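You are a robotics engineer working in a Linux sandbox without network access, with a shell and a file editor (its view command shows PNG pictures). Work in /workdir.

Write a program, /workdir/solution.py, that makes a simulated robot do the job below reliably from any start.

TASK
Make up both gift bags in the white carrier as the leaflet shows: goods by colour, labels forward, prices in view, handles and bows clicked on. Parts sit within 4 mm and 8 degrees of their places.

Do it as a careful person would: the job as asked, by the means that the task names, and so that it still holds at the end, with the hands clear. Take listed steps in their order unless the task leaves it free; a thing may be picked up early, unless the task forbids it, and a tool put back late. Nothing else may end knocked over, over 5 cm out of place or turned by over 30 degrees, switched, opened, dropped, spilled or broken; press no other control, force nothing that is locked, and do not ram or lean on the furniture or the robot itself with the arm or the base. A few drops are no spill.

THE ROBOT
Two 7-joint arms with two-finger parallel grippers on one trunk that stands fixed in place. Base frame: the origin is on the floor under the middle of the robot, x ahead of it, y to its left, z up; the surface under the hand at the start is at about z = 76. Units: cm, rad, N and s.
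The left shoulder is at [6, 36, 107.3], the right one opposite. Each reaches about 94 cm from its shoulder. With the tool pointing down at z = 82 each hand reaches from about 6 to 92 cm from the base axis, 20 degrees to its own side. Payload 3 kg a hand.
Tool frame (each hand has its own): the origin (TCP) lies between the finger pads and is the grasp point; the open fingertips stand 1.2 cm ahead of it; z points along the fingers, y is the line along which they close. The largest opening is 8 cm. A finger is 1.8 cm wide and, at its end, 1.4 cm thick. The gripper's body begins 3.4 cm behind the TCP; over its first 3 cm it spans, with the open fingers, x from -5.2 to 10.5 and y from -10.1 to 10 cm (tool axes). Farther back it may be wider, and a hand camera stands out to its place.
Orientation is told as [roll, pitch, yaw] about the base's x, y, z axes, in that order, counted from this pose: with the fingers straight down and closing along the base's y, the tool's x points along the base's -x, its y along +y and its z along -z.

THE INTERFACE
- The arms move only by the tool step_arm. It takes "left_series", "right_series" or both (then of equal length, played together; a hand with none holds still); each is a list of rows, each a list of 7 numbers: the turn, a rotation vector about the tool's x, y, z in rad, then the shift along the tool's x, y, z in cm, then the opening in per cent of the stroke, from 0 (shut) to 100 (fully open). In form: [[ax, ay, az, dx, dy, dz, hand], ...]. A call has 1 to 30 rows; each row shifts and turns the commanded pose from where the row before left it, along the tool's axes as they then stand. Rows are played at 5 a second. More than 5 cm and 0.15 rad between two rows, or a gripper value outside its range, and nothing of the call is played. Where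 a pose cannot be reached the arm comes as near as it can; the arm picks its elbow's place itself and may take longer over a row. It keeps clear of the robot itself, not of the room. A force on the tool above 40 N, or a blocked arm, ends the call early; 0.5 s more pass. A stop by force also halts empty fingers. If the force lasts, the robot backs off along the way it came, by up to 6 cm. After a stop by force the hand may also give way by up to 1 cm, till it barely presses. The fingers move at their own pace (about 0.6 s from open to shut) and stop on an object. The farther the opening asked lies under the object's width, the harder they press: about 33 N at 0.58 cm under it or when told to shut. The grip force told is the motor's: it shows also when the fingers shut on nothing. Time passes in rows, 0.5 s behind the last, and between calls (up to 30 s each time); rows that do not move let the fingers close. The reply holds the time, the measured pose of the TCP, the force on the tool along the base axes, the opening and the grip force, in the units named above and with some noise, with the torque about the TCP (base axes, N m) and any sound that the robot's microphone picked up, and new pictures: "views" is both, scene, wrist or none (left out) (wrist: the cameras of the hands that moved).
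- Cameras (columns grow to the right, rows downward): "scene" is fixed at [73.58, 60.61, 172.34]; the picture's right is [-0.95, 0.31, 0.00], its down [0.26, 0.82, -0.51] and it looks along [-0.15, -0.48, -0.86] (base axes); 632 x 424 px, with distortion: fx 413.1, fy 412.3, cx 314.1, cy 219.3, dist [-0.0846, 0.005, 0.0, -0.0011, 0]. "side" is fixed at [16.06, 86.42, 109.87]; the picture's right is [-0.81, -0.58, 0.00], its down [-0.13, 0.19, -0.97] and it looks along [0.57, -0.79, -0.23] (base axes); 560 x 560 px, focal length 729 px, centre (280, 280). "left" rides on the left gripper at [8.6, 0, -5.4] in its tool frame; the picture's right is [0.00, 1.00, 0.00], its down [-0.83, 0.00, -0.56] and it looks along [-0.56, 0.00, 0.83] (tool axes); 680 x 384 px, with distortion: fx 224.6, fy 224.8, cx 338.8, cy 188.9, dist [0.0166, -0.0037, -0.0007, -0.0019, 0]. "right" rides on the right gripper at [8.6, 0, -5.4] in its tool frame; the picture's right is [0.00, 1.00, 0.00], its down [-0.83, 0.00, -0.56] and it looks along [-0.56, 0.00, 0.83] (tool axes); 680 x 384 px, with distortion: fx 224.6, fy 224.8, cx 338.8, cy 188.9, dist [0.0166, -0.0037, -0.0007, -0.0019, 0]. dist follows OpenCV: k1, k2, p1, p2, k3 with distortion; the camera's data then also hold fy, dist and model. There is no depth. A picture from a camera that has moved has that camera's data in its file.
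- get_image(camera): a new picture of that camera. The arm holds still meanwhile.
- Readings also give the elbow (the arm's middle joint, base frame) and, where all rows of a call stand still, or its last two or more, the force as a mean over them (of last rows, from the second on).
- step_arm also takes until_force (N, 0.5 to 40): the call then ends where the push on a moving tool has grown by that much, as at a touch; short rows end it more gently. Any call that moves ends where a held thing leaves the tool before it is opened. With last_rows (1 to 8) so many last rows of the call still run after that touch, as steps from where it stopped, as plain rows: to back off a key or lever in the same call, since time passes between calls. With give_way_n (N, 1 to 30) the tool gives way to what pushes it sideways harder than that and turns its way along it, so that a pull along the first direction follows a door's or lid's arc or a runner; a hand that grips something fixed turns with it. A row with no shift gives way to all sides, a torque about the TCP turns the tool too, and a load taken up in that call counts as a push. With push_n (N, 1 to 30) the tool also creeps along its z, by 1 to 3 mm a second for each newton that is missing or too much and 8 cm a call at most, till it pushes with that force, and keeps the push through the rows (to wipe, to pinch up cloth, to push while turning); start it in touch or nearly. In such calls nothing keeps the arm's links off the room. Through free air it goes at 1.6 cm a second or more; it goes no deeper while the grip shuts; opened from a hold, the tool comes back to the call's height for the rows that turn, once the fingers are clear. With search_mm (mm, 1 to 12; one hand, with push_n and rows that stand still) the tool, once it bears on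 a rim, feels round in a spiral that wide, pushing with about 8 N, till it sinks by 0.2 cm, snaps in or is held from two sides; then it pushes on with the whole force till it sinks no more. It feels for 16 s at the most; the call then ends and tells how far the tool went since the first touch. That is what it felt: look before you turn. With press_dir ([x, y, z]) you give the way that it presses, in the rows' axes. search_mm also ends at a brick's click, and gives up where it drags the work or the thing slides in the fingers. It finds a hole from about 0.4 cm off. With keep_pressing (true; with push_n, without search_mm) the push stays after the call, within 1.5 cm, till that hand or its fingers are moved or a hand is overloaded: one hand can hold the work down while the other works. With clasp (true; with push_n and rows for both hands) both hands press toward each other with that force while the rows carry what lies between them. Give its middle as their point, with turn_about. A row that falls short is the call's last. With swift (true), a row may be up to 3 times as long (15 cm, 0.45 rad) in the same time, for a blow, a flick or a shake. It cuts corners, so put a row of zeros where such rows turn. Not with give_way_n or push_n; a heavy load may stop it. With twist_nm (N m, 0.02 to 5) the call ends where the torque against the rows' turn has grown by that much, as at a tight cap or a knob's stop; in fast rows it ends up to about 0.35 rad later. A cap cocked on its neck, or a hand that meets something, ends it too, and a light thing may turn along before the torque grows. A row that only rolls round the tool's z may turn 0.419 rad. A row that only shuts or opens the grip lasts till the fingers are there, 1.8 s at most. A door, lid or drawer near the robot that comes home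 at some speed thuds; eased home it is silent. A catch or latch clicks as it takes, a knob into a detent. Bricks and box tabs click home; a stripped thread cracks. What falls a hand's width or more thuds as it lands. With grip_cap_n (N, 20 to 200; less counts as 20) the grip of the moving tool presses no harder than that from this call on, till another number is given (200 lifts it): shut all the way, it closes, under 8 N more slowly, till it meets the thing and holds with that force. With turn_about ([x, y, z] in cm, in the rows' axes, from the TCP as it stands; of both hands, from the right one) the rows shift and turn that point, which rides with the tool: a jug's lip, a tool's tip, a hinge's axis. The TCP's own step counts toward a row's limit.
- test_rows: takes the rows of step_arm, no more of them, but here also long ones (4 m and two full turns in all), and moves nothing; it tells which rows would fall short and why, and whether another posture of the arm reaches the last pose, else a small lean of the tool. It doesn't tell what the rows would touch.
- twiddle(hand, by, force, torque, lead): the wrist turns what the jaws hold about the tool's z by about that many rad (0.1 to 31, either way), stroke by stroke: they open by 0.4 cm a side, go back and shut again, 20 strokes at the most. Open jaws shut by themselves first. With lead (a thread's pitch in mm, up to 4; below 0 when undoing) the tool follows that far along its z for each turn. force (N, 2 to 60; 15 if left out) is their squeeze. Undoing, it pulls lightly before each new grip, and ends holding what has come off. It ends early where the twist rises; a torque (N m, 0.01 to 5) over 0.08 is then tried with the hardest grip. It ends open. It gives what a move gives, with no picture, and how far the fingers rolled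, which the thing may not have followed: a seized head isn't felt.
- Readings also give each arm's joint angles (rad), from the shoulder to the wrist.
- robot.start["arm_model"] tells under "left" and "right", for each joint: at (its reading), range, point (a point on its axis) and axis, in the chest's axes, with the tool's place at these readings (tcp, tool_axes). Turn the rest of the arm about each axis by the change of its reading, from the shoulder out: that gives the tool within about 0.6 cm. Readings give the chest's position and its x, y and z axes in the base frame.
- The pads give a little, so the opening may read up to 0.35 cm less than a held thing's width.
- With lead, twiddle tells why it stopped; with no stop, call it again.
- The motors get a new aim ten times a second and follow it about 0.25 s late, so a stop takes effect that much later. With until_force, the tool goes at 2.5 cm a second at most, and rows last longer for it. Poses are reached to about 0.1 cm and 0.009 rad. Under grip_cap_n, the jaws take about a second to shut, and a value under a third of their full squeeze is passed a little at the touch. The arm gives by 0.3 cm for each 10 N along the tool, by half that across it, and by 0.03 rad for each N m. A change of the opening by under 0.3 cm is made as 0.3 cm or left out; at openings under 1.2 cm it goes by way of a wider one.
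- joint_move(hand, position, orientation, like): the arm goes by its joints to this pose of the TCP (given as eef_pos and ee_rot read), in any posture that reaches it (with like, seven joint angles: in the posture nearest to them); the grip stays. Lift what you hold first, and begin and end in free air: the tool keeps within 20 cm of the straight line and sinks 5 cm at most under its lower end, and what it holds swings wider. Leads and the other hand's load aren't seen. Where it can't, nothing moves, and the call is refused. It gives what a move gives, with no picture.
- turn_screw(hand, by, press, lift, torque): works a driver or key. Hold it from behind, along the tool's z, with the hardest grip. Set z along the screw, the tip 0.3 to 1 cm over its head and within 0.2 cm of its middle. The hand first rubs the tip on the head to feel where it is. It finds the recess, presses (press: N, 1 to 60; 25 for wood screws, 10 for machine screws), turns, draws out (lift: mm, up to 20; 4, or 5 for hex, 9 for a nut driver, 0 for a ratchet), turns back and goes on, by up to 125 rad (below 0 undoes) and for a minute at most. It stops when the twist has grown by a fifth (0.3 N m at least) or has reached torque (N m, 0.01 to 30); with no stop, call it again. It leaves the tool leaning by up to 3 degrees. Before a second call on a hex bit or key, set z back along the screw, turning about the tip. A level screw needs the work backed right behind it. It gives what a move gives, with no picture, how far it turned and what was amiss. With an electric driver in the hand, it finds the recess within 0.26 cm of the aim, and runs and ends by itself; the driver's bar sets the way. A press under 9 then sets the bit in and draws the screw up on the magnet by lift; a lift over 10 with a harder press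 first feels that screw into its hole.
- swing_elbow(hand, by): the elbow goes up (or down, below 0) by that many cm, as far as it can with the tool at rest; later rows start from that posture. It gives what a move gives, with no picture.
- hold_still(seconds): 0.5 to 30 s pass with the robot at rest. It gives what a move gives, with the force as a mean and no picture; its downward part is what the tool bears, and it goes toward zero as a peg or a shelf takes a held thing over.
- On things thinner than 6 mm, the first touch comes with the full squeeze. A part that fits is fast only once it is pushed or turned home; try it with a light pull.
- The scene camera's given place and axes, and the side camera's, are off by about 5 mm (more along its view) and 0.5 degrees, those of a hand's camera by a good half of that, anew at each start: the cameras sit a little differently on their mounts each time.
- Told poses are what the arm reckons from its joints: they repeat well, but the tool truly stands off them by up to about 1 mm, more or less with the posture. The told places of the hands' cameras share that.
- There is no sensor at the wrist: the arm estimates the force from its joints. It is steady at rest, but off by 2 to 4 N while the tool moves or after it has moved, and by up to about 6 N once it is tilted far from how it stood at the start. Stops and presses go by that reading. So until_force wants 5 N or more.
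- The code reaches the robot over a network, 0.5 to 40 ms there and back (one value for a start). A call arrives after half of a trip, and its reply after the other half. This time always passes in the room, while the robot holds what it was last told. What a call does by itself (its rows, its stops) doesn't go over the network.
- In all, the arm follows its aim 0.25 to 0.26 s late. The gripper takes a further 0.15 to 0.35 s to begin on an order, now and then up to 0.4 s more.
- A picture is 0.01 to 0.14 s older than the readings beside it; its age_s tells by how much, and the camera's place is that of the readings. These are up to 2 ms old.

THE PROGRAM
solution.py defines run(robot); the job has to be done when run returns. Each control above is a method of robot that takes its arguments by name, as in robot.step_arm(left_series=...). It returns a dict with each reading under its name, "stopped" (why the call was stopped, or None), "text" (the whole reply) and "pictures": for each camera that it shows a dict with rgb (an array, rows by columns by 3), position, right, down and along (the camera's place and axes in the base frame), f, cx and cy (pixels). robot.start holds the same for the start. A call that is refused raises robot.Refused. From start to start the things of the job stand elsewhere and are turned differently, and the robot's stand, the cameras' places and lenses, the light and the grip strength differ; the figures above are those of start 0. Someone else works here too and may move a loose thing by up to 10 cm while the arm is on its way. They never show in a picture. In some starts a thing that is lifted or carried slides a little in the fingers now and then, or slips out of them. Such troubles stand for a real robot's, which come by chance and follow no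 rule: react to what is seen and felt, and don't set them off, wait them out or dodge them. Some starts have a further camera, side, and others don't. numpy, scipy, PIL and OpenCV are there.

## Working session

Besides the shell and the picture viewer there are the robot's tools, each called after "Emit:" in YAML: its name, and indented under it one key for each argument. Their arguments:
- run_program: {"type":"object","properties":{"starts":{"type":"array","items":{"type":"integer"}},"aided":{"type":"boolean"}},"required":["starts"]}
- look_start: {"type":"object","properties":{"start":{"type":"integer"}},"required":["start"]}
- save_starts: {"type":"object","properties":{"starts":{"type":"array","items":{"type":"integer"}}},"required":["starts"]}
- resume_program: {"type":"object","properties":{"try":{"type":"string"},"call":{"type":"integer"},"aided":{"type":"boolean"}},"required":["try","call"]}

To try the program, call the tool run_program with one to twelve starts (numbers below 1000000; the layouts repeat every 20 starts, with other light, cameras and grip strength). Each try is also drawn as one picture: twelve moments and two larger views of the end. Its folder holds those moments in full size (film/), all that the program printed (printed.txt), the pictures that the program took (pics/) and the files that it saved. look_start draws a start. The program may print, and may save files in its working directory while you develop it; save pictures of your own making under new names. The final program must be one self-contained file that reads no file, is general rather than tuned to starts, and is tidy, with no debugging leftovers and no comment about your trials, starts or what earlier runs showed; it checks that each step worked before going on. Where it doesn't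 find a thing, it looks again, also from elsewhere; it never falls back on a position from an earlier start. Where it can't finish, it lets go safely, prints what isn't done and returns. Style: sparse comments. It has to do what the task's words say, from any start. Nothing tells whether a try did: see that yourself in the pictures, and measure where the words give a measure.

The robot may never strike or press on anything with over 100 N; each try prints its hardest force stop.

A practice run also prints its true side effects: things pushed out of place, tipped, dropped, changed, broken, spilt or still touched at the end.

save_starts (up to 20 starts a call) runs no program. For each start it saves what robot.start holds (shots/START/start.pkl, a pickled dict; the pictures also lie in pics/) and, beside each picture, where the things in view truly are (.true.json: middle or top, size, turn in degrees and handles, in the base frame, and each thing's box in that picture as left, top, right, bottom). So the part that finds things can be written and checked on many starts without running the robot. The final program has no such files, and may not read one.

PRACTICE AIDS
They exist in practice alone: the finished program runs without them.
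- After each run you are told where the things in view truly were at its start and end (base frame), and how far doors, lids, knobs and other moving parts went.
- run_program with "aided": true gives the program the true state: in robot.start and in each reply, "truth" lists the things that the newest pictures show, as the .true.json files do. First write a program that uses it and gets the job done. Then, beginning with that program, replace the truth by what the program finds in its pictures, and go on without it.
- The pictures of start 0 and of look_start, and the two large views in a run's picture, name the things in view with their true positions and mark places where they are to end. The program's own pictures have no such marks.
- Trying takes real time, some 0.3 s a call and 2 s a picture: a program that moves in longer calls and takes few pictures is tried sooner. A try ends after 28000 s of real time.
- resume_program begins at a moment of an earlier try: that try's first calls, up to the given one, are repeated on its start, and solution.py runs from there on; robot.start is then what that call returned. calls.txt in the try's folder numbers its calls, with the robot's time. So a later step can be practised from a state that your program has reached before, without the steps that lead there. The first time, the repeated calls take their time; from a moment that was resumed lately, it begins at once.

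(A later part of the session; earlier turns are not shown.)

```bash
cd /workdir && cat src/a_geom.py src/b_shapes.py src/c_parts.py
```

```text
import base64
import itertools
import zlib
from collections import namedtuple
from functools import lru_cache

import cv2
import numpy as np
from scipy.optimize import least_squares
from scipy.spatial import ConvexHull, cKDTree
from scipy.spatial.transform import Rotation

HANDS = ("left", "right")
COLOURS = ("purple", "orange")
TABLE = 76.0
EX, EY, EZ = np.eye(3)


# ---------------------------------------------------------------- frames

def frame(p=(0, 0, 0), R=None):
    T = np.eye(4)
    T[:3, 3] = p
    if R is not None:
        T[:3, :3] = R
    return T


def shift(x=0.0, y=0.0, z=0.0):
    return frame((x, y, z))


def spin(vector):
    return cv2.Rodrigues(np.asarray(vector, float))[0]


def turn(axis, degrees):
    return frame(R=spin(np.asarray(axis, float) * np.radians(degrees)))


def twist(x):
    return frame(x[:3], spin(x[3:]))


def inv(T):
    return frame(-T[:3, :3].T @ T[:3, 3], T[:3, :3].T)


def apply(T, points):
    return np.asarray(points, float) @ T[:3, :3].T + T[:3, 3]


def moved(T, by):
    return frame(T[:3, 3] + by, T[:3, :3])


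def rotvec(R):
    return Rotation.from_matrix(R[..., :3, :3]).as_rotvec()


def apart(A, B):
    """Distance (cm) and angle (degrees) between two frames."""
    return np.linalg.norm(A[:3, 3] - B[:3, 3]), np.degrees(np.linalg.norm(rotvec(inv(A) @ B)))


def unit(v):
    v = np.asarray(v, float)
    return v / np.maximum(np.linalg.norm(v, axis=-1, keepdims=True), 1e-9)


def heading(v):
    return np.degrees(np.arctan2(v[1], v[0]))


def upright(x, y, z, yaw):
    return shift(x, y, z) @ turn(EZ, yaw)


DOWN = turn(EY, 180)


# ---------------------------------------------------------------- arm kinematics

SHOULDER = {"left": np.array([6.0, 36.0, 107.3]), "right": np.array([6.0, -36.0, 107.3])}
JOINT_SIGN = {"left": np.array([-1.0, 1, -1, 1, -1, 1, -1]), "right": np.ones(7)}
JOINT_LOW = np.array([-2.862, -1.728, -2.862, 0.47, -2.862, -0.576, -3.648])
JOINT_HIGH = np.array([2.862, 1.728, 2.862, 3.037, 2.862, 3.124, 2.077])
LINKS = np.array([[0, 0, 0], [0, 0, 0], [8.25, 0, 31.6], [-8.25, 0, 38.4], [0, 0, 0], [-8.8, 0, 20.7], [0, 0, 0]])
LEVER = 30.0


def chain(hand, q):
    """Tool frames, joint points and joint axes for a batch of postures."""
    n = len(q)
    R, p = np.tile(np.eye(3), (n, 1, 1)), np.tile(SHOULDER[hand], (n, 1))
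    points, axes = np.empty((n, 7, 3)), np.empty((n, 7, 3))
    a = q * JOINT_SIGN[hand]
    cos, sin = np.cos(a)[..., None], np.sin(a)[..., None]
    for j in range(7):
        k, u, v = (1, 2, 0) if j % 2 else (2, 0, 1)
        points[:, j], axes[:, j] = p, R[:, :, k] * JOINT_SIGN[hand][j]
        R[:, :, u], R[:, :, v] = (cos[:, j] * R[:, :, u] + sin[:, j] * R[:, :, v],
                                  cos[:, j] * R[:, :, v] - sin[:, j] * R[:, :, u])
        p = p + R @ LINKS[j]
    T = np.tile(np.eye(4), (n, 1, 1))
    T[:, :3, :3], T[:, :3, 3] = R, p
    return T, points, axes


def solve_arm(hand, goals, q, rounds, margin=0.02):
    """Damped least squares from postures q; returns the postures and which goals they meet."""
    q = np.array(q, float)
    low, high = JOINT_LOW + margin, JOINT_HIGH - margin
    for i in range(rounds + 1):
        T, points, axes = chain(hand, q)
        error = np.hstack([(goals[:, :3, 3] - T[:, :3, 3]) / LEVER,
                           rotvec(goals[:, :3, :3] @ T[:, :3, :3].transpose(0, 2, 1))])
        size = np.linalg.norm(error, axis=1)
        if i == rounds or (i > 1 and size.max() < 1e-3):
            break
        J = np.concatenate([np.cross(axes, T[:, None, :3, 3] - points) / LEVER, axes], 2).transpose(0, 2, 1)
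        wish = (np.clip(low + 0.4 - q, 0, None) - np.clip(q - high + 0.4, 0, None)) * 0.3
        wish[:, 2] -= 0.05 * q[:, 2]
        wish *= i < rounds - 3
        back = J.transpose(0, 2, 1) @ np.linalg.inv(J @ J.transpose(0, 2, 1) + 2e-3 * np.eye(6))
        step = wish + (back @ (error - (J @ wish[..., None])[..., 0])[..., None])[..., 0]
        q = np.clip(q + step / np.maximum(1, np.abs(step).max(1, keepdims=True) / 0.4), low, high)
    return q, size < 4e-3


def postures(hand, goals, margin=0.02):
    """Elbow-up postures for a batch of tool frames, and which of them are within reach."""
    goals = np.asarray(goals)
    side = JOINT_SIGN[hand][0]
    offset = goals[:, :3, 3] - 20.7 * goals[:, :3, 2] - SHOULDER[hand]
    q = np.tile([0.0, 0.35, 0.0, 1.7, 0.0, 1.1, 0.0], (len(goals), 1))
    q[:, 0] = np.arctan2(offset[:, 1], offset[:, 0]) * side
    change = Rotation.from_matrix(chain(hand, q)[0][:, :3, :3].transpose(0, 2, 1) @ goals[:, :3, :3]).as_quat()
    roll = 2 * np.arctan2(change[:, 2], change[:, 3]) * side
    q[:, 6] = np.clip((roll + 0.785 + np.pi) % (2 * np.pi) - np.pi - 0.785, JOINT_LOW[6], JOINT_HIGH[6])
    return solve_arm(hand, goals, q, 40, margin)


# ---------------------------------------------------------------- shapes

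TINT, PLAIN, BULK, CLEAR = range(4)


class Solid:
    """A convex piece. Its look: in the bag's colour, with plain edges, merely opaque, or see-through."""

    def __init__(self, corners, look):
        self.hull, self.look = ConvexHull(np.asarray(corners, float)), look
        self.corners = self.hull.points[self.hull.vertices]
        self.planes = self.hull.equations[np.unique(self.hull.equations.round(3) + 0.0, axis=0, return_index=True)[1]]

    def skin(self, step):
        points = []
        for a, b, c in self.hull.points[self.hull.simplices]:
            n = int(max(np.linalg.norm(b - a), np.linalg.norm(c - a), np.linalg.norm(c - b)) / step * 1.5) + 1
            i, j = np.nonzero(np.add.outer(np.arange(n + 1), np.arange(n + 1)) <= n)
            points.append(a + np.outer(i / n, b - a) + np.outer(j / n, c - a))
        return thin(np.vstack([self.corners] + points), step)

    def edges(self):
        normals = self.hull.equations[:, :3]
        return [edge(*self.hull.points[np.delete(face, k)], normals[i], normals[j], self.look)
                for i, face in enumerate(self.hull.simplices) for k, j in enumerate(self.hull.neighbors[i])
                if j > i and normals[i] @ normals[j] < 0.9999]


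def thin(points, step):
    return points[np.sort(np.unique(np.floor(points / step + 0.37), axis=0, return_index=True)[1])]


def edge(a, b, one, other, look):
    """Rows of point, tangent, both face normals and look along a straight edge."""
    n = max(1, round(np.linalg.norm(b - a) / 0.35))
    return np.c_[a + np.outer((np.arange(n) + 0.5) / n, b - a), np.tile(np.r_[unit(b - a), one, other, look], (n, 1))]


def mark(corners, normal, look=TINT):
    """The closed outline of a hole or a print on a face."""
    corners = np.asarray(corners, float)
    return np.vstack([edge(a, b, normal, normal, look) for a, b in zip(corners, np.roll(corners, -1, 0))])


def ring(x, y, z, r, sides=32, squash=1.0):
    a = (np.arange(sides) + 0.5) * 2 * np.pi / sides
    return np.c_[x + r * np.cos(a), y + r * squash * np.sin(a), np.full(sides, z)]


def box(xs, ys, zs, look=BULK):
    return Solid(list(itertools.product(xs, ys, zs)), look)


def lathe(profile, look, sides=32, squash=1.0):
    return Solid(np.vstack([ring(0, 0, z, r, sides, squash) for r, z in profile]), look)


def rod(a, b, r, look, sides=12):
    along = unit(np.subtract(b, a))
    across = unit(np.cross(along, EY if abs(along[1]) < 0.9 else EX))
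    circle = ring(0, 0, 0, r, sides) @ np.array([across, np.cross(along, across), along])
    return Solid(np.vstack([circle + a, circle + b]), look)


class Shape:
    """A rigid body made of convex pieces, with the marks and prints that it bears."""

    def __init__(self, solids, marks=(), prints=(), step=0.6):
        self.solids, self.prints = solids, prints
        self.planes, self.firsts = self.stack(solids)
        self.opaque = self.stack([s for s in solids if s.look != CLEAR])
        self.corners = np.vstack([s.corners for s in solids])
        self.low, self.high = self.corners.min(0), self.corners.max(0)
        self.middle, self.radius = (self.low + self.high) / 2, np.linalg.norm(self.high - self.low) / 2
        skin = np.vstack([s.skin(step) for s in solids])
        self.skin = skin[self.gap(skin) > -0.05]
        edges = np.vstack([np.zeros((0, 13))] + [e for s in solids if s.look < BULK for e in s.edges()])
        point, one, other = edges[:, :3], edges[:, 6:9], edges[:, 9:12]
        bare = np.minimum(self.gap(point + 0.04 * (one - 0.5 * other), self.opaque),
                          self.gap(point + 0.04 * (other - 0.5 * one), self.opaque)) > 0
        self.edges = np.vstack([edges[bare], *marks])

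    @staticmethod
    def stack(solids):
        return np.vstack([s.planes for s in solids]), np.cumsum([0] + [len(s.planes) for s in solids[:-1]])

    def gap(self, points, pieces=None):
        """How far points lie outside (never overstated); below zero inside."""
        planes, firsts = pieces or (self.planes, self.firsts)
        return np.maximum.reduceat(points @ planes[:, :3].T + planes[:, 3], firsts, 1).min(1)

    def clearance(self, T, points, limit=3.0):
        """The least gap, up to the limit, between points and this body at frame T."""
        local = (points - T[:3, 3]) @ T[:3, :3]
        local = local[((local > self.low - limit) & (local < self.high + limit)).all(1)]
        return min(limit, self.gap(local).min()) if len(local) else limit

    def hides(self, T, eye, points, grow):
        """Which points this body at frame T screens from the eye."""
        eye, points = (eye - T[:3, 3]) @ T[:3, :3], (points - T[:3, 3]) @ T[:3, :3]
        rays = points - eye
        nearest = np.clip(rays @ (self.middle - eye) / (rays ** 2).sum(1), 0, 1)[:, None] * rays + eye
        hidden = np.linalg.norm(nearest - self.middle, axis=1) < self.radius + grow
        if hidden.any():
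            planes, firsts = self.opaque
            a = planes[:, :3] @ eye + planes[:, 3] - grow
            b = points[hidden] @ planes[:, :3].T + planes[:, 3] - grow
            t = a / np.where(np.abs(a - b) < 1e-9, 1e-9, a - b)
            enter = np.where(a > 0, np.where(b < 0, t, 9), 0)
            leave = np.where((a <= 0) & (b > 0), t, 1)
            hidden[hidden] = (np.maximum.reduceat(enter, firsts, 1) < np.minimum.reduceat(leave, firsts, 1)).any(1)
        return hidden


def flat(y, lean=0.0):
    """A face toward the front, as a map from (u, v) to points and normals."""
    R = turn(EX, -lean)[:3, :3]
    return lambda u, v: (np.stack([u, 0 * u + y, v], -1) @ R.T, np.broadcast_to(-R[:, 1], (*u.shape, 3)))


def wrapped(a, b):
    """The wall of an upright oval bottle, with u running round it from the front (from the back if a, b < 0)."""
    angles = np.linspace(-np.pi, np.pi, 361)
    arc = np.cumsum(np.hypot(a * np.cos(angles), b * np.sin(angles))) * np.pi / 180

    def surface(u, v):
        t = np.interp(u, arc - arc[180], angles)
        return np.stack([a * np.sin(t), -b * np.cos(t), v], -1), unit(np.stack([b * np.sin(t), -a * np.cos(t), 0 * t], -1))
    return surface


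def stripes(image, size):
    """What changes from top to bottom in a picture; glints on a bottle run the other way and drop out."""
    return image - cv2.blur(image, (1, size))


class Print:
    """A pattern on a part's surface; it is centred on u = 0, and its top row lies at v = top."""
    MARGIN, HALF = 10, 7

    def __init__(self, name, step, top, surface, colour=None):
        image = pattern(name)
        self.step, self.colour, m, h = step, colour, self.MARGIN, self.HALF
        self.image = cv2.GaussianBlur(image / np.float32(image.max()), (0, 0), 0.5)
        self.padded = np.pad(self.image, m, constant_values=np.median(self.image[[0, -1]]))
        rows, columns = np.indices(self.padded.shape) - m
        self.points, self.normals = surface(step * (columns - (image.shape[1] - 1) / 2), top - step * rows)
        spots = itertools.product(*(np.linspace(m + h, m + n - h - 1, max(1, (n - h) // h)).astype(int) for n in image.shape))
        self.spots = np.array([(r, c) for r, c in spots if self.padded[r - h + 1:r + h, c - h + 1:c + h].std() > 0.08])

    def shown(self, T, view, bodies, index):
        points = apply(T, self.points[index])
        facing = (unit(view.pose[:3, 3] - points) * (self.normals[index] @ T[:3, :3].T)).sum(-1) > 0.3
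        if facing.any():
            facing[facing] = view.shows(points[facing], bodies)
        return facing

    def likeness(self, T, view, bodies=(), slack=0):
        """How much of the pattern the view bears out for the part at frame T, give or take so many rows."""
        shown = self.shown(T, view, bodies, np.s_[2::4, 2::4])
        if not shown.any():
            return 0.0
        mask = cv2.erode(cv2.resize(shown.astype(np.float32), self.padded.shape[::-1]), np.ones((3, 3)))
        seen, own = (mask * stripes(cv2.GaussianBlur(image, (0, 0), 1.2), 11)
                     for image in (sample(view.pale, view.project(apply(T, self.points))), self.padded))
        match = max((np.roll(seen, rows, 0) * own).sum() for rows in range(-slack, slack + 1))
        match /= np.sqrt(((seen ** 2).sum() + 1e-4 * mask.sum() + 1e-6) * ((own ** 2).sum() + 1e-6))
        return max(match, 0) ** 2 * np.sqrt((own ** 2).sum())

    def cues(self, T, view, bodies, reach):
        """Like edge_cues, from patches of the pattern that are found again in the view."""
        h = self.HALF
        around = self.spots[:, None] + h * np.array([(0, 0), (-1, -1), (-1, 1), (1, -1), (1, 1)])
        spots = self.spots[self.shown(T, view, bodies, (around[..., 0], around[..., 1])).all(1)]
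        if not len(spots):
            return None
        points = apply(T, self.points)
        pixels = view.project(points)
        seen, slopes = sample(view.pale, pixels), np.stack(np.gradient(pixels, axis=(0, 1)), -1)[tuple(spots.T)]
        scale = np.median(np.linalg.norm(slopes, axis=1), 0)
        blur = np.sqrt(np.clip((1.1 / scale) ** 2 - 0.8, 0.01, 9))
        own, far = cv2.GaussianBlur(self.padded, (0, 0), blur[1], None, blur[0]), int(min(self.MARGIN, 2 + reach / scale.min()))
        rows = []
        for (r, c), slope in zip(spots, slopes):
            match = cv2.matchTemplate(seen[r - h - far:r + h + far + 1, c - h - far:c + h + far + 1],
                                      own[r - h:r + h + 1, c - h:c + h + 1], cv2.TM_CCOEFF_NORMED)
            away = np.linalg.norm((np.moveaxis(np.indices(match.shape), 0, -1) - far) @ slope.T, axis=2)
            i, j = np.add(np.unravel_index((match - 0.1 * away / reach)[1:-1, 1:-1].argmax(), (2 * far - 1,) * 2), 1)
            m = match[i - 1:i + 2, j - 1:j + 2]
            skewed = (m[0, 2] + m[2, 0] - m[0, 0] - m[2, 2]) / 4
            sharp, ways = np.linalg.eigh([[2 * m[1, 1] - m[0, 1] - m[2, 1], skewed], [skewed, 2 * m[1, 1] - m[1, 0] - m[1, 2]]])
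            for sharpness, way in zip(sharp, ways.T):
                finer = np.clip(way @ (m[2, 1] - m[0, 1], m[1, 2] - m[1, 0]) / 2 / max(sharpness, 0.01), -1, 1)
                normal = unit(np.linalg.solve(slope.T, way))
                offset = normal @ slope @ (np.array([i, j]) - far + finer * way)
                if sharpness > 0.2 * sharp[1]:
                    rows.append([*points[r, c], *pixels[r, c], *normal, offset, ramp(m[1, 1], 0.6, 0.85)])
        return np.split(np.repeat(rows, 2, 0), (3, 5, 7, 8), 1) if rows else None


# ---------------------------------------------------------------- the hand and the parts
# A part's frame has x to its right, y to its back and z up, from the middle of its foot.

CAMERA = frame((8.6, 0, -5.4), np.array([[0, 1, 0], [-0.8264, 0, -0.5632], [-0.5632, 0, 0.8264]]).T)


def mirrored(levels):
    return [(x * a, y * b, z) for x, y, z in levels for a in (-1, 1) for b in (-1, 1)]


PALM = Shape([Solid(mirrored([(1.9, 10.2, -3.4), (3.2, 10.3, -8), (3.2, 10.3, -10.5)]), BULK),
              box((-5.3, 0), (-1.5, 1.5), (-9.5, -4.2)), box((8.75, 10.7), (-1.5, 1.5), (-8.1, -4.4)),
              rod((3, 0, -10), (9, 0, -7.2), 0.9, BULK, 6), lathe([(4.7, -10), (5.2, -29)], BULK, 8),
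              rod((0, 0, -14), (-6.3, -6.3, -14), 3.2, BULK, 6)], step=1.3)


@lru_cache(None)
def fingers(opening):
    levels = ((0.9, 1.4, 1.2), (1.0, 1.55, -0.7), (1.05, 2.6, -2.6), (1.05, 2.6, -3.5))
    return Shape([Solid([(x, side * (opening / 2 + y), z) for half, thick, z in levels
                         for x in (-half, half) for y in (0, thick)], BULK) for side in (-1, 1)], step=0.4)


def oblong(xs, ys, z):
    return [(xs[0], ys[0], z), (xs[1], ys[0], z), (xs[1], ys[1], z), (xs[0], ys[1], z)]


def tote_shape():
    solids = [box((-6.45, 6.45), (-5.35, 5.35), (0, 0.2), TINT), box((-6.15, 6.15), (-5.05, 0.05), (0.2, 7), TINT),
              box((-6.15, 6.15), (0, 5.05), (0.2, 3.5), TINT)]
    octagon = [(x - 2.6, y + 2.62, 3.5) for x, y in ((3.4, 1.15), (2.15, 2.4), (-2.15, 2.4), (-3.4, 1.15),
                                                     (-3.4, -1.15), (-2.15, -2.4), (2.15, -2.4), (3.4, -1.15))]
    marks = [mark(corners, EZ) for corners in (octagon, ring(3.65, 2.6, 3.5, 2.4, 40), oblong((2.75, 6.05), (-4.6, -4.2), 7),
                                               oblong((-6.1, 2.35), (-5, -0.25), 7))]
    for s in (-1, 1):
        for zs, look in (((8.85, 9.5), TINT), ((0.2, 8.85), CLEAR)):
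            solids += [box((s * 6.15, s * 6.45), (-5.35, 5.35), zs, look), box((-6.45, 6.45), (s * 5.05, s * 5.35), zs, look)]
        solids.append(box((s * 6.44, s * 7.8), (-0.78, 0.78), (5.7, 9.15), TINT))
        marks.append(mark(ring(s * 7.1, 0, 9.15, 0.45, 10), EZ))
    return Shape(solids, marks)


def carrier_shape():
    solids = [box((-16.5, 16.5), (s * 5.62, s * 6.6), (0, 2.4), PLAIN) for s in (-1, 1)]
    solids += [box(xs, (-6.6, 6.6), (0, 2.4), PLAIN) for xs in ((-16.5, -15.52), (-2.1, 2.1), (15.52, 16.5))]
    return Shape(solids + [box((-16, 16), (-6, 6), (0, 0.95))], prints=[Print("carrier", 0.15, 2.25, flat(-6.6))], step=0.8)


def handle_shape():
    arc = [(2.6 + 4.5 * np.cos(a), 0, 11.6 + 4.5 * np.sin(a)) for a in np.linspace(0, np.pi / 2, 9)]
    half = np.array([(7.1, 0, 0)] + arc)
    line = np.vstack([half, half[::-1] * (-1, 1, 1)])
    return Shape([rod(a, b, 0.3, TINT) for a, b in zip(line, line[1:])], step=0.4)


def gel_shape():
    prints = [Print(colour + " gel", 0.1, 11.8, wrapped(3.3, 2.25), colour) for colour in COLOURS]
    return Shape([lathe([(1.82, 13.9), (1.82, 16.85), (1.7, 17)], TINT),
                  lathe([(2.6, 0.2), (3.15, 1.1), (3.2, 2.0), (3.2, 11.2), (2.7, 12.7)], TINT, squash=0.675),
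                  lathe([(2.7, 0), (3.3, 1), (3.3, 12), (2, 13.9)], CLEAR, 16, 0.69)],
                 prints=prints + [Print("gel back", 0.1, 7.8, wrapped(-3.3, -2.25))])


def mist_shape():
    return Shape([lathe([(2.15, 0.2), (2.15, 13.7)], TINT), lathe([(1.17, 15.0), (1.17, 16.65)], PLAIN),
                  lathe([(0.6, 17.2), (0.6, 18.7)], PLAIN, 16),
                  lathe([(2.25, 0), (2.25, 14.3), (1.6, 15)], CLEAR, 16), lathe([(1.6, 15), (1.6, 19.4)], CLEAR, 16)],
                 prints=[Print(colour + " mist", 0.1, 13.4, wrapped(2.25, 2.25), colour) for colour in COLOURS])


LEAF = [(-3.2, 1.4, 3), (-3.5, 1.3, 4), (-3.6, 1.3, 5), (-3.4, 1.3, 6), (-3.0, 1.3, 7), (-2.3, 1.4, 8), (-1.6, 1.2, 9)]


def pouf_shape():
    rings = [ring(-0.2, 0.05, 4.52 + 4.45 * np.sin(a), 3.5 * np.cos(a) ** 0.89, 24, 0.6 / np.cos(a) ** 0.22)
             for a in np.linspace(-1.45, 1.45, 13)]
    leaf = [(x + dx, y, z) for x, _, z in LEAF[:5] + [(-3.2, 0, 8.8), (-1.4, 0, 9.5)] for dx in (-0.3, 0.3) for y in (0.6, 2)]
    return Shape([Solid(np.vstack(rings), TINT), Solid(leaf, BULK)])


def bow_shape():
    clip = [box((-0.9, 0.9), ys, zs, TINT) for ys, zs in (((-0.58, 0.58), (1.15, 2.7)), ((-0.58, -0.36), (0, 1.15)),
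                                                          ((0.36, 0.58), (0, 1.15)))]
    lobes = [Solid(corners.reshape(-1, 3) * 0.04 - (4.5, 4.5, 0), TINT) for corners in pattern("bow")]
    return Shape(clip + lobes + [box((-0.5, 0.5), (-1.1, 0.6), (2.6, 3.7))], step=0.4)


def flag_shape():
    return Shape([box((-2.1, 2.1), (-0.1, 0.1), (5.5, 9.5), PLAIN), box((-1.5, 1.5), (-0.1, 0.1), (0, 5.5), PLAIN)],
                 prints=[Print("flag", 0.1, 9.3, flat(-0.1))], step=0.4)


def leaflet_shape():
    return Shape([Solid([(x, y, z) for x in (-21, 21) for y, z in ((0, 0), (7.4, 29.6), (11.5, 0))], BULK)],
                 prints=[Print("leaflet", 0.4, 30, flat(0, 14))], step=1.2)


def tray_shape():
    solids = [box((-13.3, 13.3), (-12.5, 12.5), (0, 0.8), PLAIN)]
    for y in (-9.4, -1.8):
        solids += [box((4.3, 13.3), (y + s * 2.4, y + s * 2.7), (0.8, 3), PLAIN) for s in (-1, 1)]
        solids += [box(xs, (y - 2.7, y + 2.7), (0.8, 3), PLAIN) for xs in ((4.3, 4.6), (13, 13.3))]
    for y in (5.2, 10.7):
        solids.append(box((7.3, 11.7), (y - 0.65, y + 0.65), (0.8, 2.3), PLAIN))
    return Shape(solids, step=0.7)


def board_shape():
    solids = [box((-13, 13), (-14.75, 14.75), (0, 0.8), PLAIN)]
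    solids += [box((x - 1, x + 1), (y - 1, y + 1), (0.8, 4.8), PLAIN) for x in (-7.1, 7.1) for y in (7, 12.5)]
    solids += [box((-9.7, -6.7), (y - 0.3, y + 0.3), (0.8, 2.7), PLAIN) for y in (-10.35, -2.85)]
    return Shape(solids, step=0.5)


SHAPES = {"tray": tray_shape(), "board": board_shape(), "leaflet": leaflet_shape(), "carrier": carrier_shape(),
          "tote": tote_shape(), "flag": flag_shape(), "pouf": pouf_shape(), "gel": gel_shape(), "mist": mist_shape(),
          "handle": handle_shape(), "bow": bow_shape()}
RIBBON = Shape([Solid(np.vstack([solid.corners for solid in SHAPES["bow"].solids[3:]]), BULK)])
FLAG_SLOTS, HANDLE_SLOTS = [shift(9.5, y, 0) for y in (5.2, 10.7)], [shift(0, y, 0) for y in (7, 12.5)]


class Thing:
    """A thing on the table, in a hand (its holder) or in another thing (its host)."""

    def __init__(self, kind, colour=None, pose=None, shape=None):
        self.kind, self.colour, self.pose, self.shape = kind, colour, pose, shape or SHAPES[kind]
        self.name = f"{colour} {kind}" if colour else kind
        self.prints = [p for p in self.shape.prints if p.colour in (None, colour)]
        self.holder, self.host, self.guests, self.faced = None, None, [], True

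    @property
    def middle(self):
        return apply(self.pose, self.shape.middle)

    def put(self, pose):
        for guest in self.guests:
            guest.put(pose @ inv(self.pose) @ guest.pose)
        self.pose = pose
        if self.holder:
            self.holder.grip = inv(self.holder.pose) @ pose

    def squash(self, ratio):
        """A bow gives along the line on which the fingers close, and springs back."""
        self.shape = SHAPES[self.kind]
        if self.kind == "bow" and ratio < 0.97:
            squeeze = inv(self.holder.grip) @ np.diag([1, ratio, 1, 1]) @ self.holder.grip
            self.shape = Shape([Solid(apply(squeeze, s.corners), s.look) for s in self.shape.solids], step=0.5)

    def lodge(self, host):
        if self.host:
            self.host.guests.remove(self)
        self.host = host
        if host:
            host.guests.append(self)
```

```bash
cd /workdir && cat src/g_motion.py
```

```text
# ---------------------------------------------------------------- moving the arms

class Trouble(Exception):
    """A step did not go as meant."""


class Arm:
    def __init__(self, name):
        self.name, self.side, self.lens = name, 1 if name == "left" else -1, Lens()
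        self.home = upright(40, 44 * self.side, 112, 0) @ DOWN
        self.opening = 8.0
        self.aim = self.pose = self.joints = self.width = self.force = self.other = None
        self.load = self.grip = self.grasp = None

    def disown(self):
        if self.load.holder is self:
            self.load.squash(1)
            self.load.holder = None
        self.load = None

    def bodies(self):
        return [(fingers(round(self.width, 1)), self.pose), (PALM, self.pose)]


def links(hand, q):
    """Tool frames, and the centres of balls that fill the arm behind the hand."""
    T, points, axes = chain(hand, q)
    elbow, wrist, across = points[:, 3], points[:, 5], axes[:, 5]
    balls = [wrist + t * (elbow - wrist) + s * 6 * (1 - t) * across for t in (0, 0.2, 0.4) for s in (-1, 0, 1)]
    balls += [wrist + t * (elbow - wrist) for t in (0.6, 0.8, 1)] + [(wrist + T[:, :3, 3] - 20.7 * T[:, :3, 2]) / 2]
    return T, np.stack(balls, 1)


def strain(q):
    """How awkward postures are: near a joint's end, or with the forearm rolled far."""
    near = np.clip(0.5 - np.minimum(q - JOINT_LOW, JOINT_HIGH - q), 0, None)
    return 10 * (near ** 2).sum(-1) + 0.25 * q[..., 4] ** 2 + 0.3 * q[..., 2] ** 2


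class Space:
    """All that one arm has to keep clear of, as points."""
    BALL = 6.5

    def __init__(self, things, arm, other=None):
        """The other arm is given as its tool frame, posture and opening."""
        self.arm, clouds = arm, [apply(t.pose, t.shape.skin) for t in things]
        self.balls = None
        if other:
            clouds += [apply(other[0], shape.skin) for shape in (PALM, fingers(round(other[2], 1)))]
            self.balls = links(arm.other.name, other[1][None])[1][0]
        self.points = np.vstack(clouds)
        self.tree = cKDTree(self.points)

    def near(self, T, shape):
        return self.points[self.tree.query_ball_point(apply(T, shape.middle), shape.radius + 2, return_sorted=False)]

    def room(self, T, shape):
        """The clearance of a body, up to 3 cm."""
        room = min(shape.clearance(T, self.near(T, shape)), apply(T, shape.corners)[:, 2].min() - TABLE)
        if self.balls is not None:
            room = min(room, shape.clearance(T, self.balls, self.BALL + 4) - self.BALL - 1)
        return room

    def least(self, shape, frames, need):
        """What a body has to spare, beyond the clearance needed, at the tightest of these frames; else zero."""
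        spare = np.inf
        for T in frames:
            spare = min(spare, self.room(T, shape) - need)
            if spare <= 0:
                return 0
        return spare

    def ball_room(self, balls):
        room = np.minimum(self.tree.query(balls, distance_upper_bound=self.BALL + 5)[0], balls[..., 2] - TABLE)
        if self.balls is not None:
            room = np.minimum(room, np.linalg.norm(balls[..., None, :] - self.balls, axis=-1).min(-1) - self.BALL - 2)
        return room - self.BALL

    def arm_room(self, q):
        return self.ball_room(links(self.arm.name, q)[1]).min(1)

    def hand_room(self, T, opening, load=None):
        room = min(self.room(T, PALM), self.room(T, fingers(round(opening, 1))))
        return min(room, self.room(T @ load[1], load[0])) if load else room


def pace(frames):
    """The running count of rows that a chain of frames needs."""
    far = np.linalg.norm(np.diff(frames[:, :3, 3], axis=0), axis=1) / 4.0
    wide = np.linalg.norm(rotvec(frames[:-1, :3, :3].transpose(0, 2, 1) @ frames[1:, :3, :3]), axis=1) / 0.125
    return np.r_[0, np.cumsum(np.maximum(far, wide) + 1e-6)]


def eased(rows):
    """Fractions of the way for a move of so many rows, with a gentle start and end."""
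    steps = np.ones(int(rows) + 2)
    steps[[0, -1]] = 0.5
    return np.cumsum(steps) / steps.sum()


def between(A, B, fractions):
    turning = rotvec(inv(A) @ B)
    return [frame(A[:3, 3] + f * (B[:3, 3] - A[:3, 3]), A[:3, :3] @ spin(f * turning)) for f in fractions]


def route(arm, goal, posture, space, brink):
    """Tool frames to the goal along straight legs in joint space that touch nothing, or None."""
    load, opening = arm.load and (arm.load.shape, arm.grip), max(arm.opening, arm.width)
    ends = [(T[:3, 3], min(space.hand_room(T, opening, load), space.arm_room(q[None])[0]))
            for T, q in ((arm.aim, arm.joints), (goal, posture))]
    if ends[1][1] < -0.3:
        return None
    home, legs = postures(arm.name, [arm.home])[0][0], {}

    def leg(a, b, margin):
        key = a.tobytes() + b.tobytes(), margin
        if key not in legs:
            fine = np.linspace(0, 1, 40)
            rows = pace(chain(arm.name, a + fine[:, None] * (b - a))[0])
            q = a + np.interp(np.linspace(0, rows[-1], int(2 * rows[-1]) + 3), rows, fine)[:, None] * (b - a)
            frames = chain(arm.name, q)[0]
            need = np.min([np.full(len(q), margin)] + [min(room, margin / 2) - 0.15 + margin / 10 * np.linalg.norm(frames[:, :3, 3] - p, axis=1)
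                                                       for p, room in ends], 0)
            free = (space.arm_room(q) >= need).all() and all(
                space.hand_room(frames[i], opening, load) >= need[i] for i in np.argsort(np.arange(len(q)) % 4))
            at = np.interp(eased(rows[-1] * 2 / margin) * rows[-1], rows, fine)
            legs[key] = list(chain(arm.name, a + at[:, None] * (b - a))[0]) if free else None
        return legs[key]

    def escapes(T, q, lifts):
        frames = np.array([moved(T, by) for by in (*lifts, -9 * T[:3, 2], -5 * T[:3, 2])])
        return [q, *solve_arm(arm.name, frames, np.tile(q, (len(frames), 1)), 15)[0]]

    def length(way):
        """A load is kept over the table where that can be done."""
        overhang = bool(load) and np.clip(brink + 4 - chain(arm.name, np.array(way))[0][:, 0, 3], 0, 5).sum()
        return np.linalg.norm(np.diff(way, axis=0) * (2.5, 2.5, 1, 2, 0.7, 1, 0.7), axis=1).sum() + overhang

    usual = [(0, 0, 6), (0, 0, 14), (-10, 0, 5), (-12, 0, 14), (-22, 8 * arm.side, 22), (0, 0, 24)]
    wider = usual + list(itertools.product((-12, -5, 0), (-8, 0, 8), (3, 10)))
    for lifts, margin in ((usual, 2.0), (wider, 1.2)):
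        ways = [(arm.joints, a, *via, b, posture) for a in escapes(arm.aim, arm.joints, lifts)
                for b in escapes(goal, posture, lifts) for via in ((), (home,))]
        for way in sorted(ways, key=length):
            pairs = [(a, b) for a, b in zip(way, way[1:]) if np.abs(a - b).max() > 1e-6]
            if all(leg(a, b, margin) for a, b in pairs[:1] + pairs[:0:-1]):
                return [T for a, b in pairs for T in leg(a, b, margin)][:-1] + [goal]
    return None


class Rig:
    """The two arms, their cameras, and the things known to be about them."""

    def __init__(self, robot):
        self.robot, self.things, self.fences, self.overview, self.clicks = robot, [], [], [], 0
        self.brink = 0.0
        self.left, self.right = self.arms = [Arm(h) for h in HANDS]
        self.left.other, self.right.other = self.right, self.left
        self.read(robot.start)
        for arm in self.arms:
            arm.aim = arm.pose

    def read(self, reply):
        self.reply = reply
        self.clicks += sum(line.count("click") + line.count("snap") for line in reply["text"].splitlines() if "heard" in line)
        for arm in self.arms:
            R = Rotation.from_euler("xyz", reply[arm.name + "_ee_rot"]).as_matrix() @ DOWN[:3, :3]
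            arm.pose, arm.joints = frame(reply[arm.name + "_eef_pos"], R), np.array(reply[arm.name + "_joint angles"])
            arm.width, arm.force = reply[arm.name + "_grip_width"], np.array(reply[arm.name + "_ft_force"])
            if arm.load:
                arm.load.pose = arm.pose @ arm.grip

    def call(self, control, **arguments):
        try:
            self.read(getattr(self.robot, control)(**arguments))
        except self.robot.Refused as refusal:
            raise Trouble(f"the robot refused a move: {refusal}") from None

    def known(self, *but):
        return [t for t in self.things if t.pose is not None and t not in but]

    def space(self, arm, *but, alone=False, also=()):
        other = None if alone else (arm.other.pose, arm.other.joints, arm.other.width)
        return Space([*self.known(arm.load, *but), *self.fences, *also], arm, other)

    def play(self, arm, path, still=0, **options):
        """Leads the tool through these frames; returns why it stopped early, or None."""
        frames = [arm.aim]
        for T in path:
            count = int(np.divide(apart(frames[-1], T), (4.8, 8.3)).max()) + 1
            frames += between(frames[-1], T, np.arange(1, count + 1) / count)
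        frames += frames[-1:] * still
        rows = [[*rotvec(D), *D[:3, 3], arm.opening / 0.08] for D in (inv(A) @ B for A, B in zip(frames, frames[1:]))]
        for i in range(0, len(rows), 30):
            self.call("step_arm", **{arm.name + "_series": np.array(rows[i:i + 30]).tolist()}, **options)
            arm.aim = frames[min(i + 30, len(rows))]
            far, wide = apart(arm.pose, arm.aim)
            if self.reply["stopped"] or far > 1.5 or wide > 5:
                arm.aim = arm.pose
                return self.reply["stopped"] or "the pose was not reached"
        return None

    def slide(self, arm, goal, speed=10.0, **options):
        """A straight move at so many cm a second."""
        far, wide = apart(arm.aim, goal)
        return self.play(arm, between(arm.aim, goal, eased(max(5 * far / speed, wide / 6))), **options)

    def creep(self, arm, goal, speed=4.0, **options):
        """A straight move that makes up for how far the tool now stands from its aim."""
        return self.slide(arm, goal @ inv(arm.pose) @ arm.aim, speed, **options)

    def must(self, stop):
        if stop:
            raise Trouble(stop)

    def reach(self, arm, goal, posture=None, still=2):
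        """Moves round all that is known, if there is a way; tells whether there was."""
        if np.less(apart(arm.aim, goal), (0.01, 0.1)).all():
            return True
        if np.less(apart(arm.aim, goal), (0.6, 3)).all():
            return not self.slide(arm, goal, 3)
        if posture is None:
            posture = next((q[0] for q, ok in (postures(arm.name, [goal], m) for m in (0.08, 0.02)) if ok[0]), None)
        path = None if posture is None else route(arm, goal, posture, self.space(arm), self.brink)
        if path is not None:
            self.must(self.play(arm, path, still))
        return path is not None

    def travel(self, arm, goal):
        """Like reach, but sends the other hand home if it is in the way."""
        if not self.reach(arm, goal) and not (self.park(arm.other) and self.reach(arm, goal)):
            raise Trouble(f"no free way for the {arm.name} hand")

    def park(self, arm):
        if not self.reach(arm, arm.home, still=0):
            return False
        easy = postures(arm.name, [arm.home])[0][0]
        if np.abs(arm.joints - easy).max() > 0.7 and not arm.load:
            self.call("joint_move", hand=arm.name, position=arm.home[:3, 3].tolist(), orientation=[0, 0, 0], like=easy.tolist())
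            arm.aim = arm.pose
        return True

    def set_jaws(self, arm, opening, **options):
        arm.opening = float(np.clip(opening, 0, 8))
        return self.play(arm, [], 2, **options)

    def shoot(self, arm):
        picture = self.robot.get_image(camera=arm.name)["pictures"][arm.name]
        return View(picture, arm.lens, arm.bodies()[:1] + arm.other.bodies())


def facing(eye, target, roll=0.0, raised=0.0):
    """The tool frame whose camera looks from the eye to the target, seen so many degrees clear of the fingers."""
    along = unit(np.subtract(target, eye))
    right = unit(np.cross(EZ, along))
    return frame(eye, np.array([right, np.cross(along, right), along]).T) @ turn(EZ, roll) @ turn(EX, -raised) @ inv(CAMERA)
```

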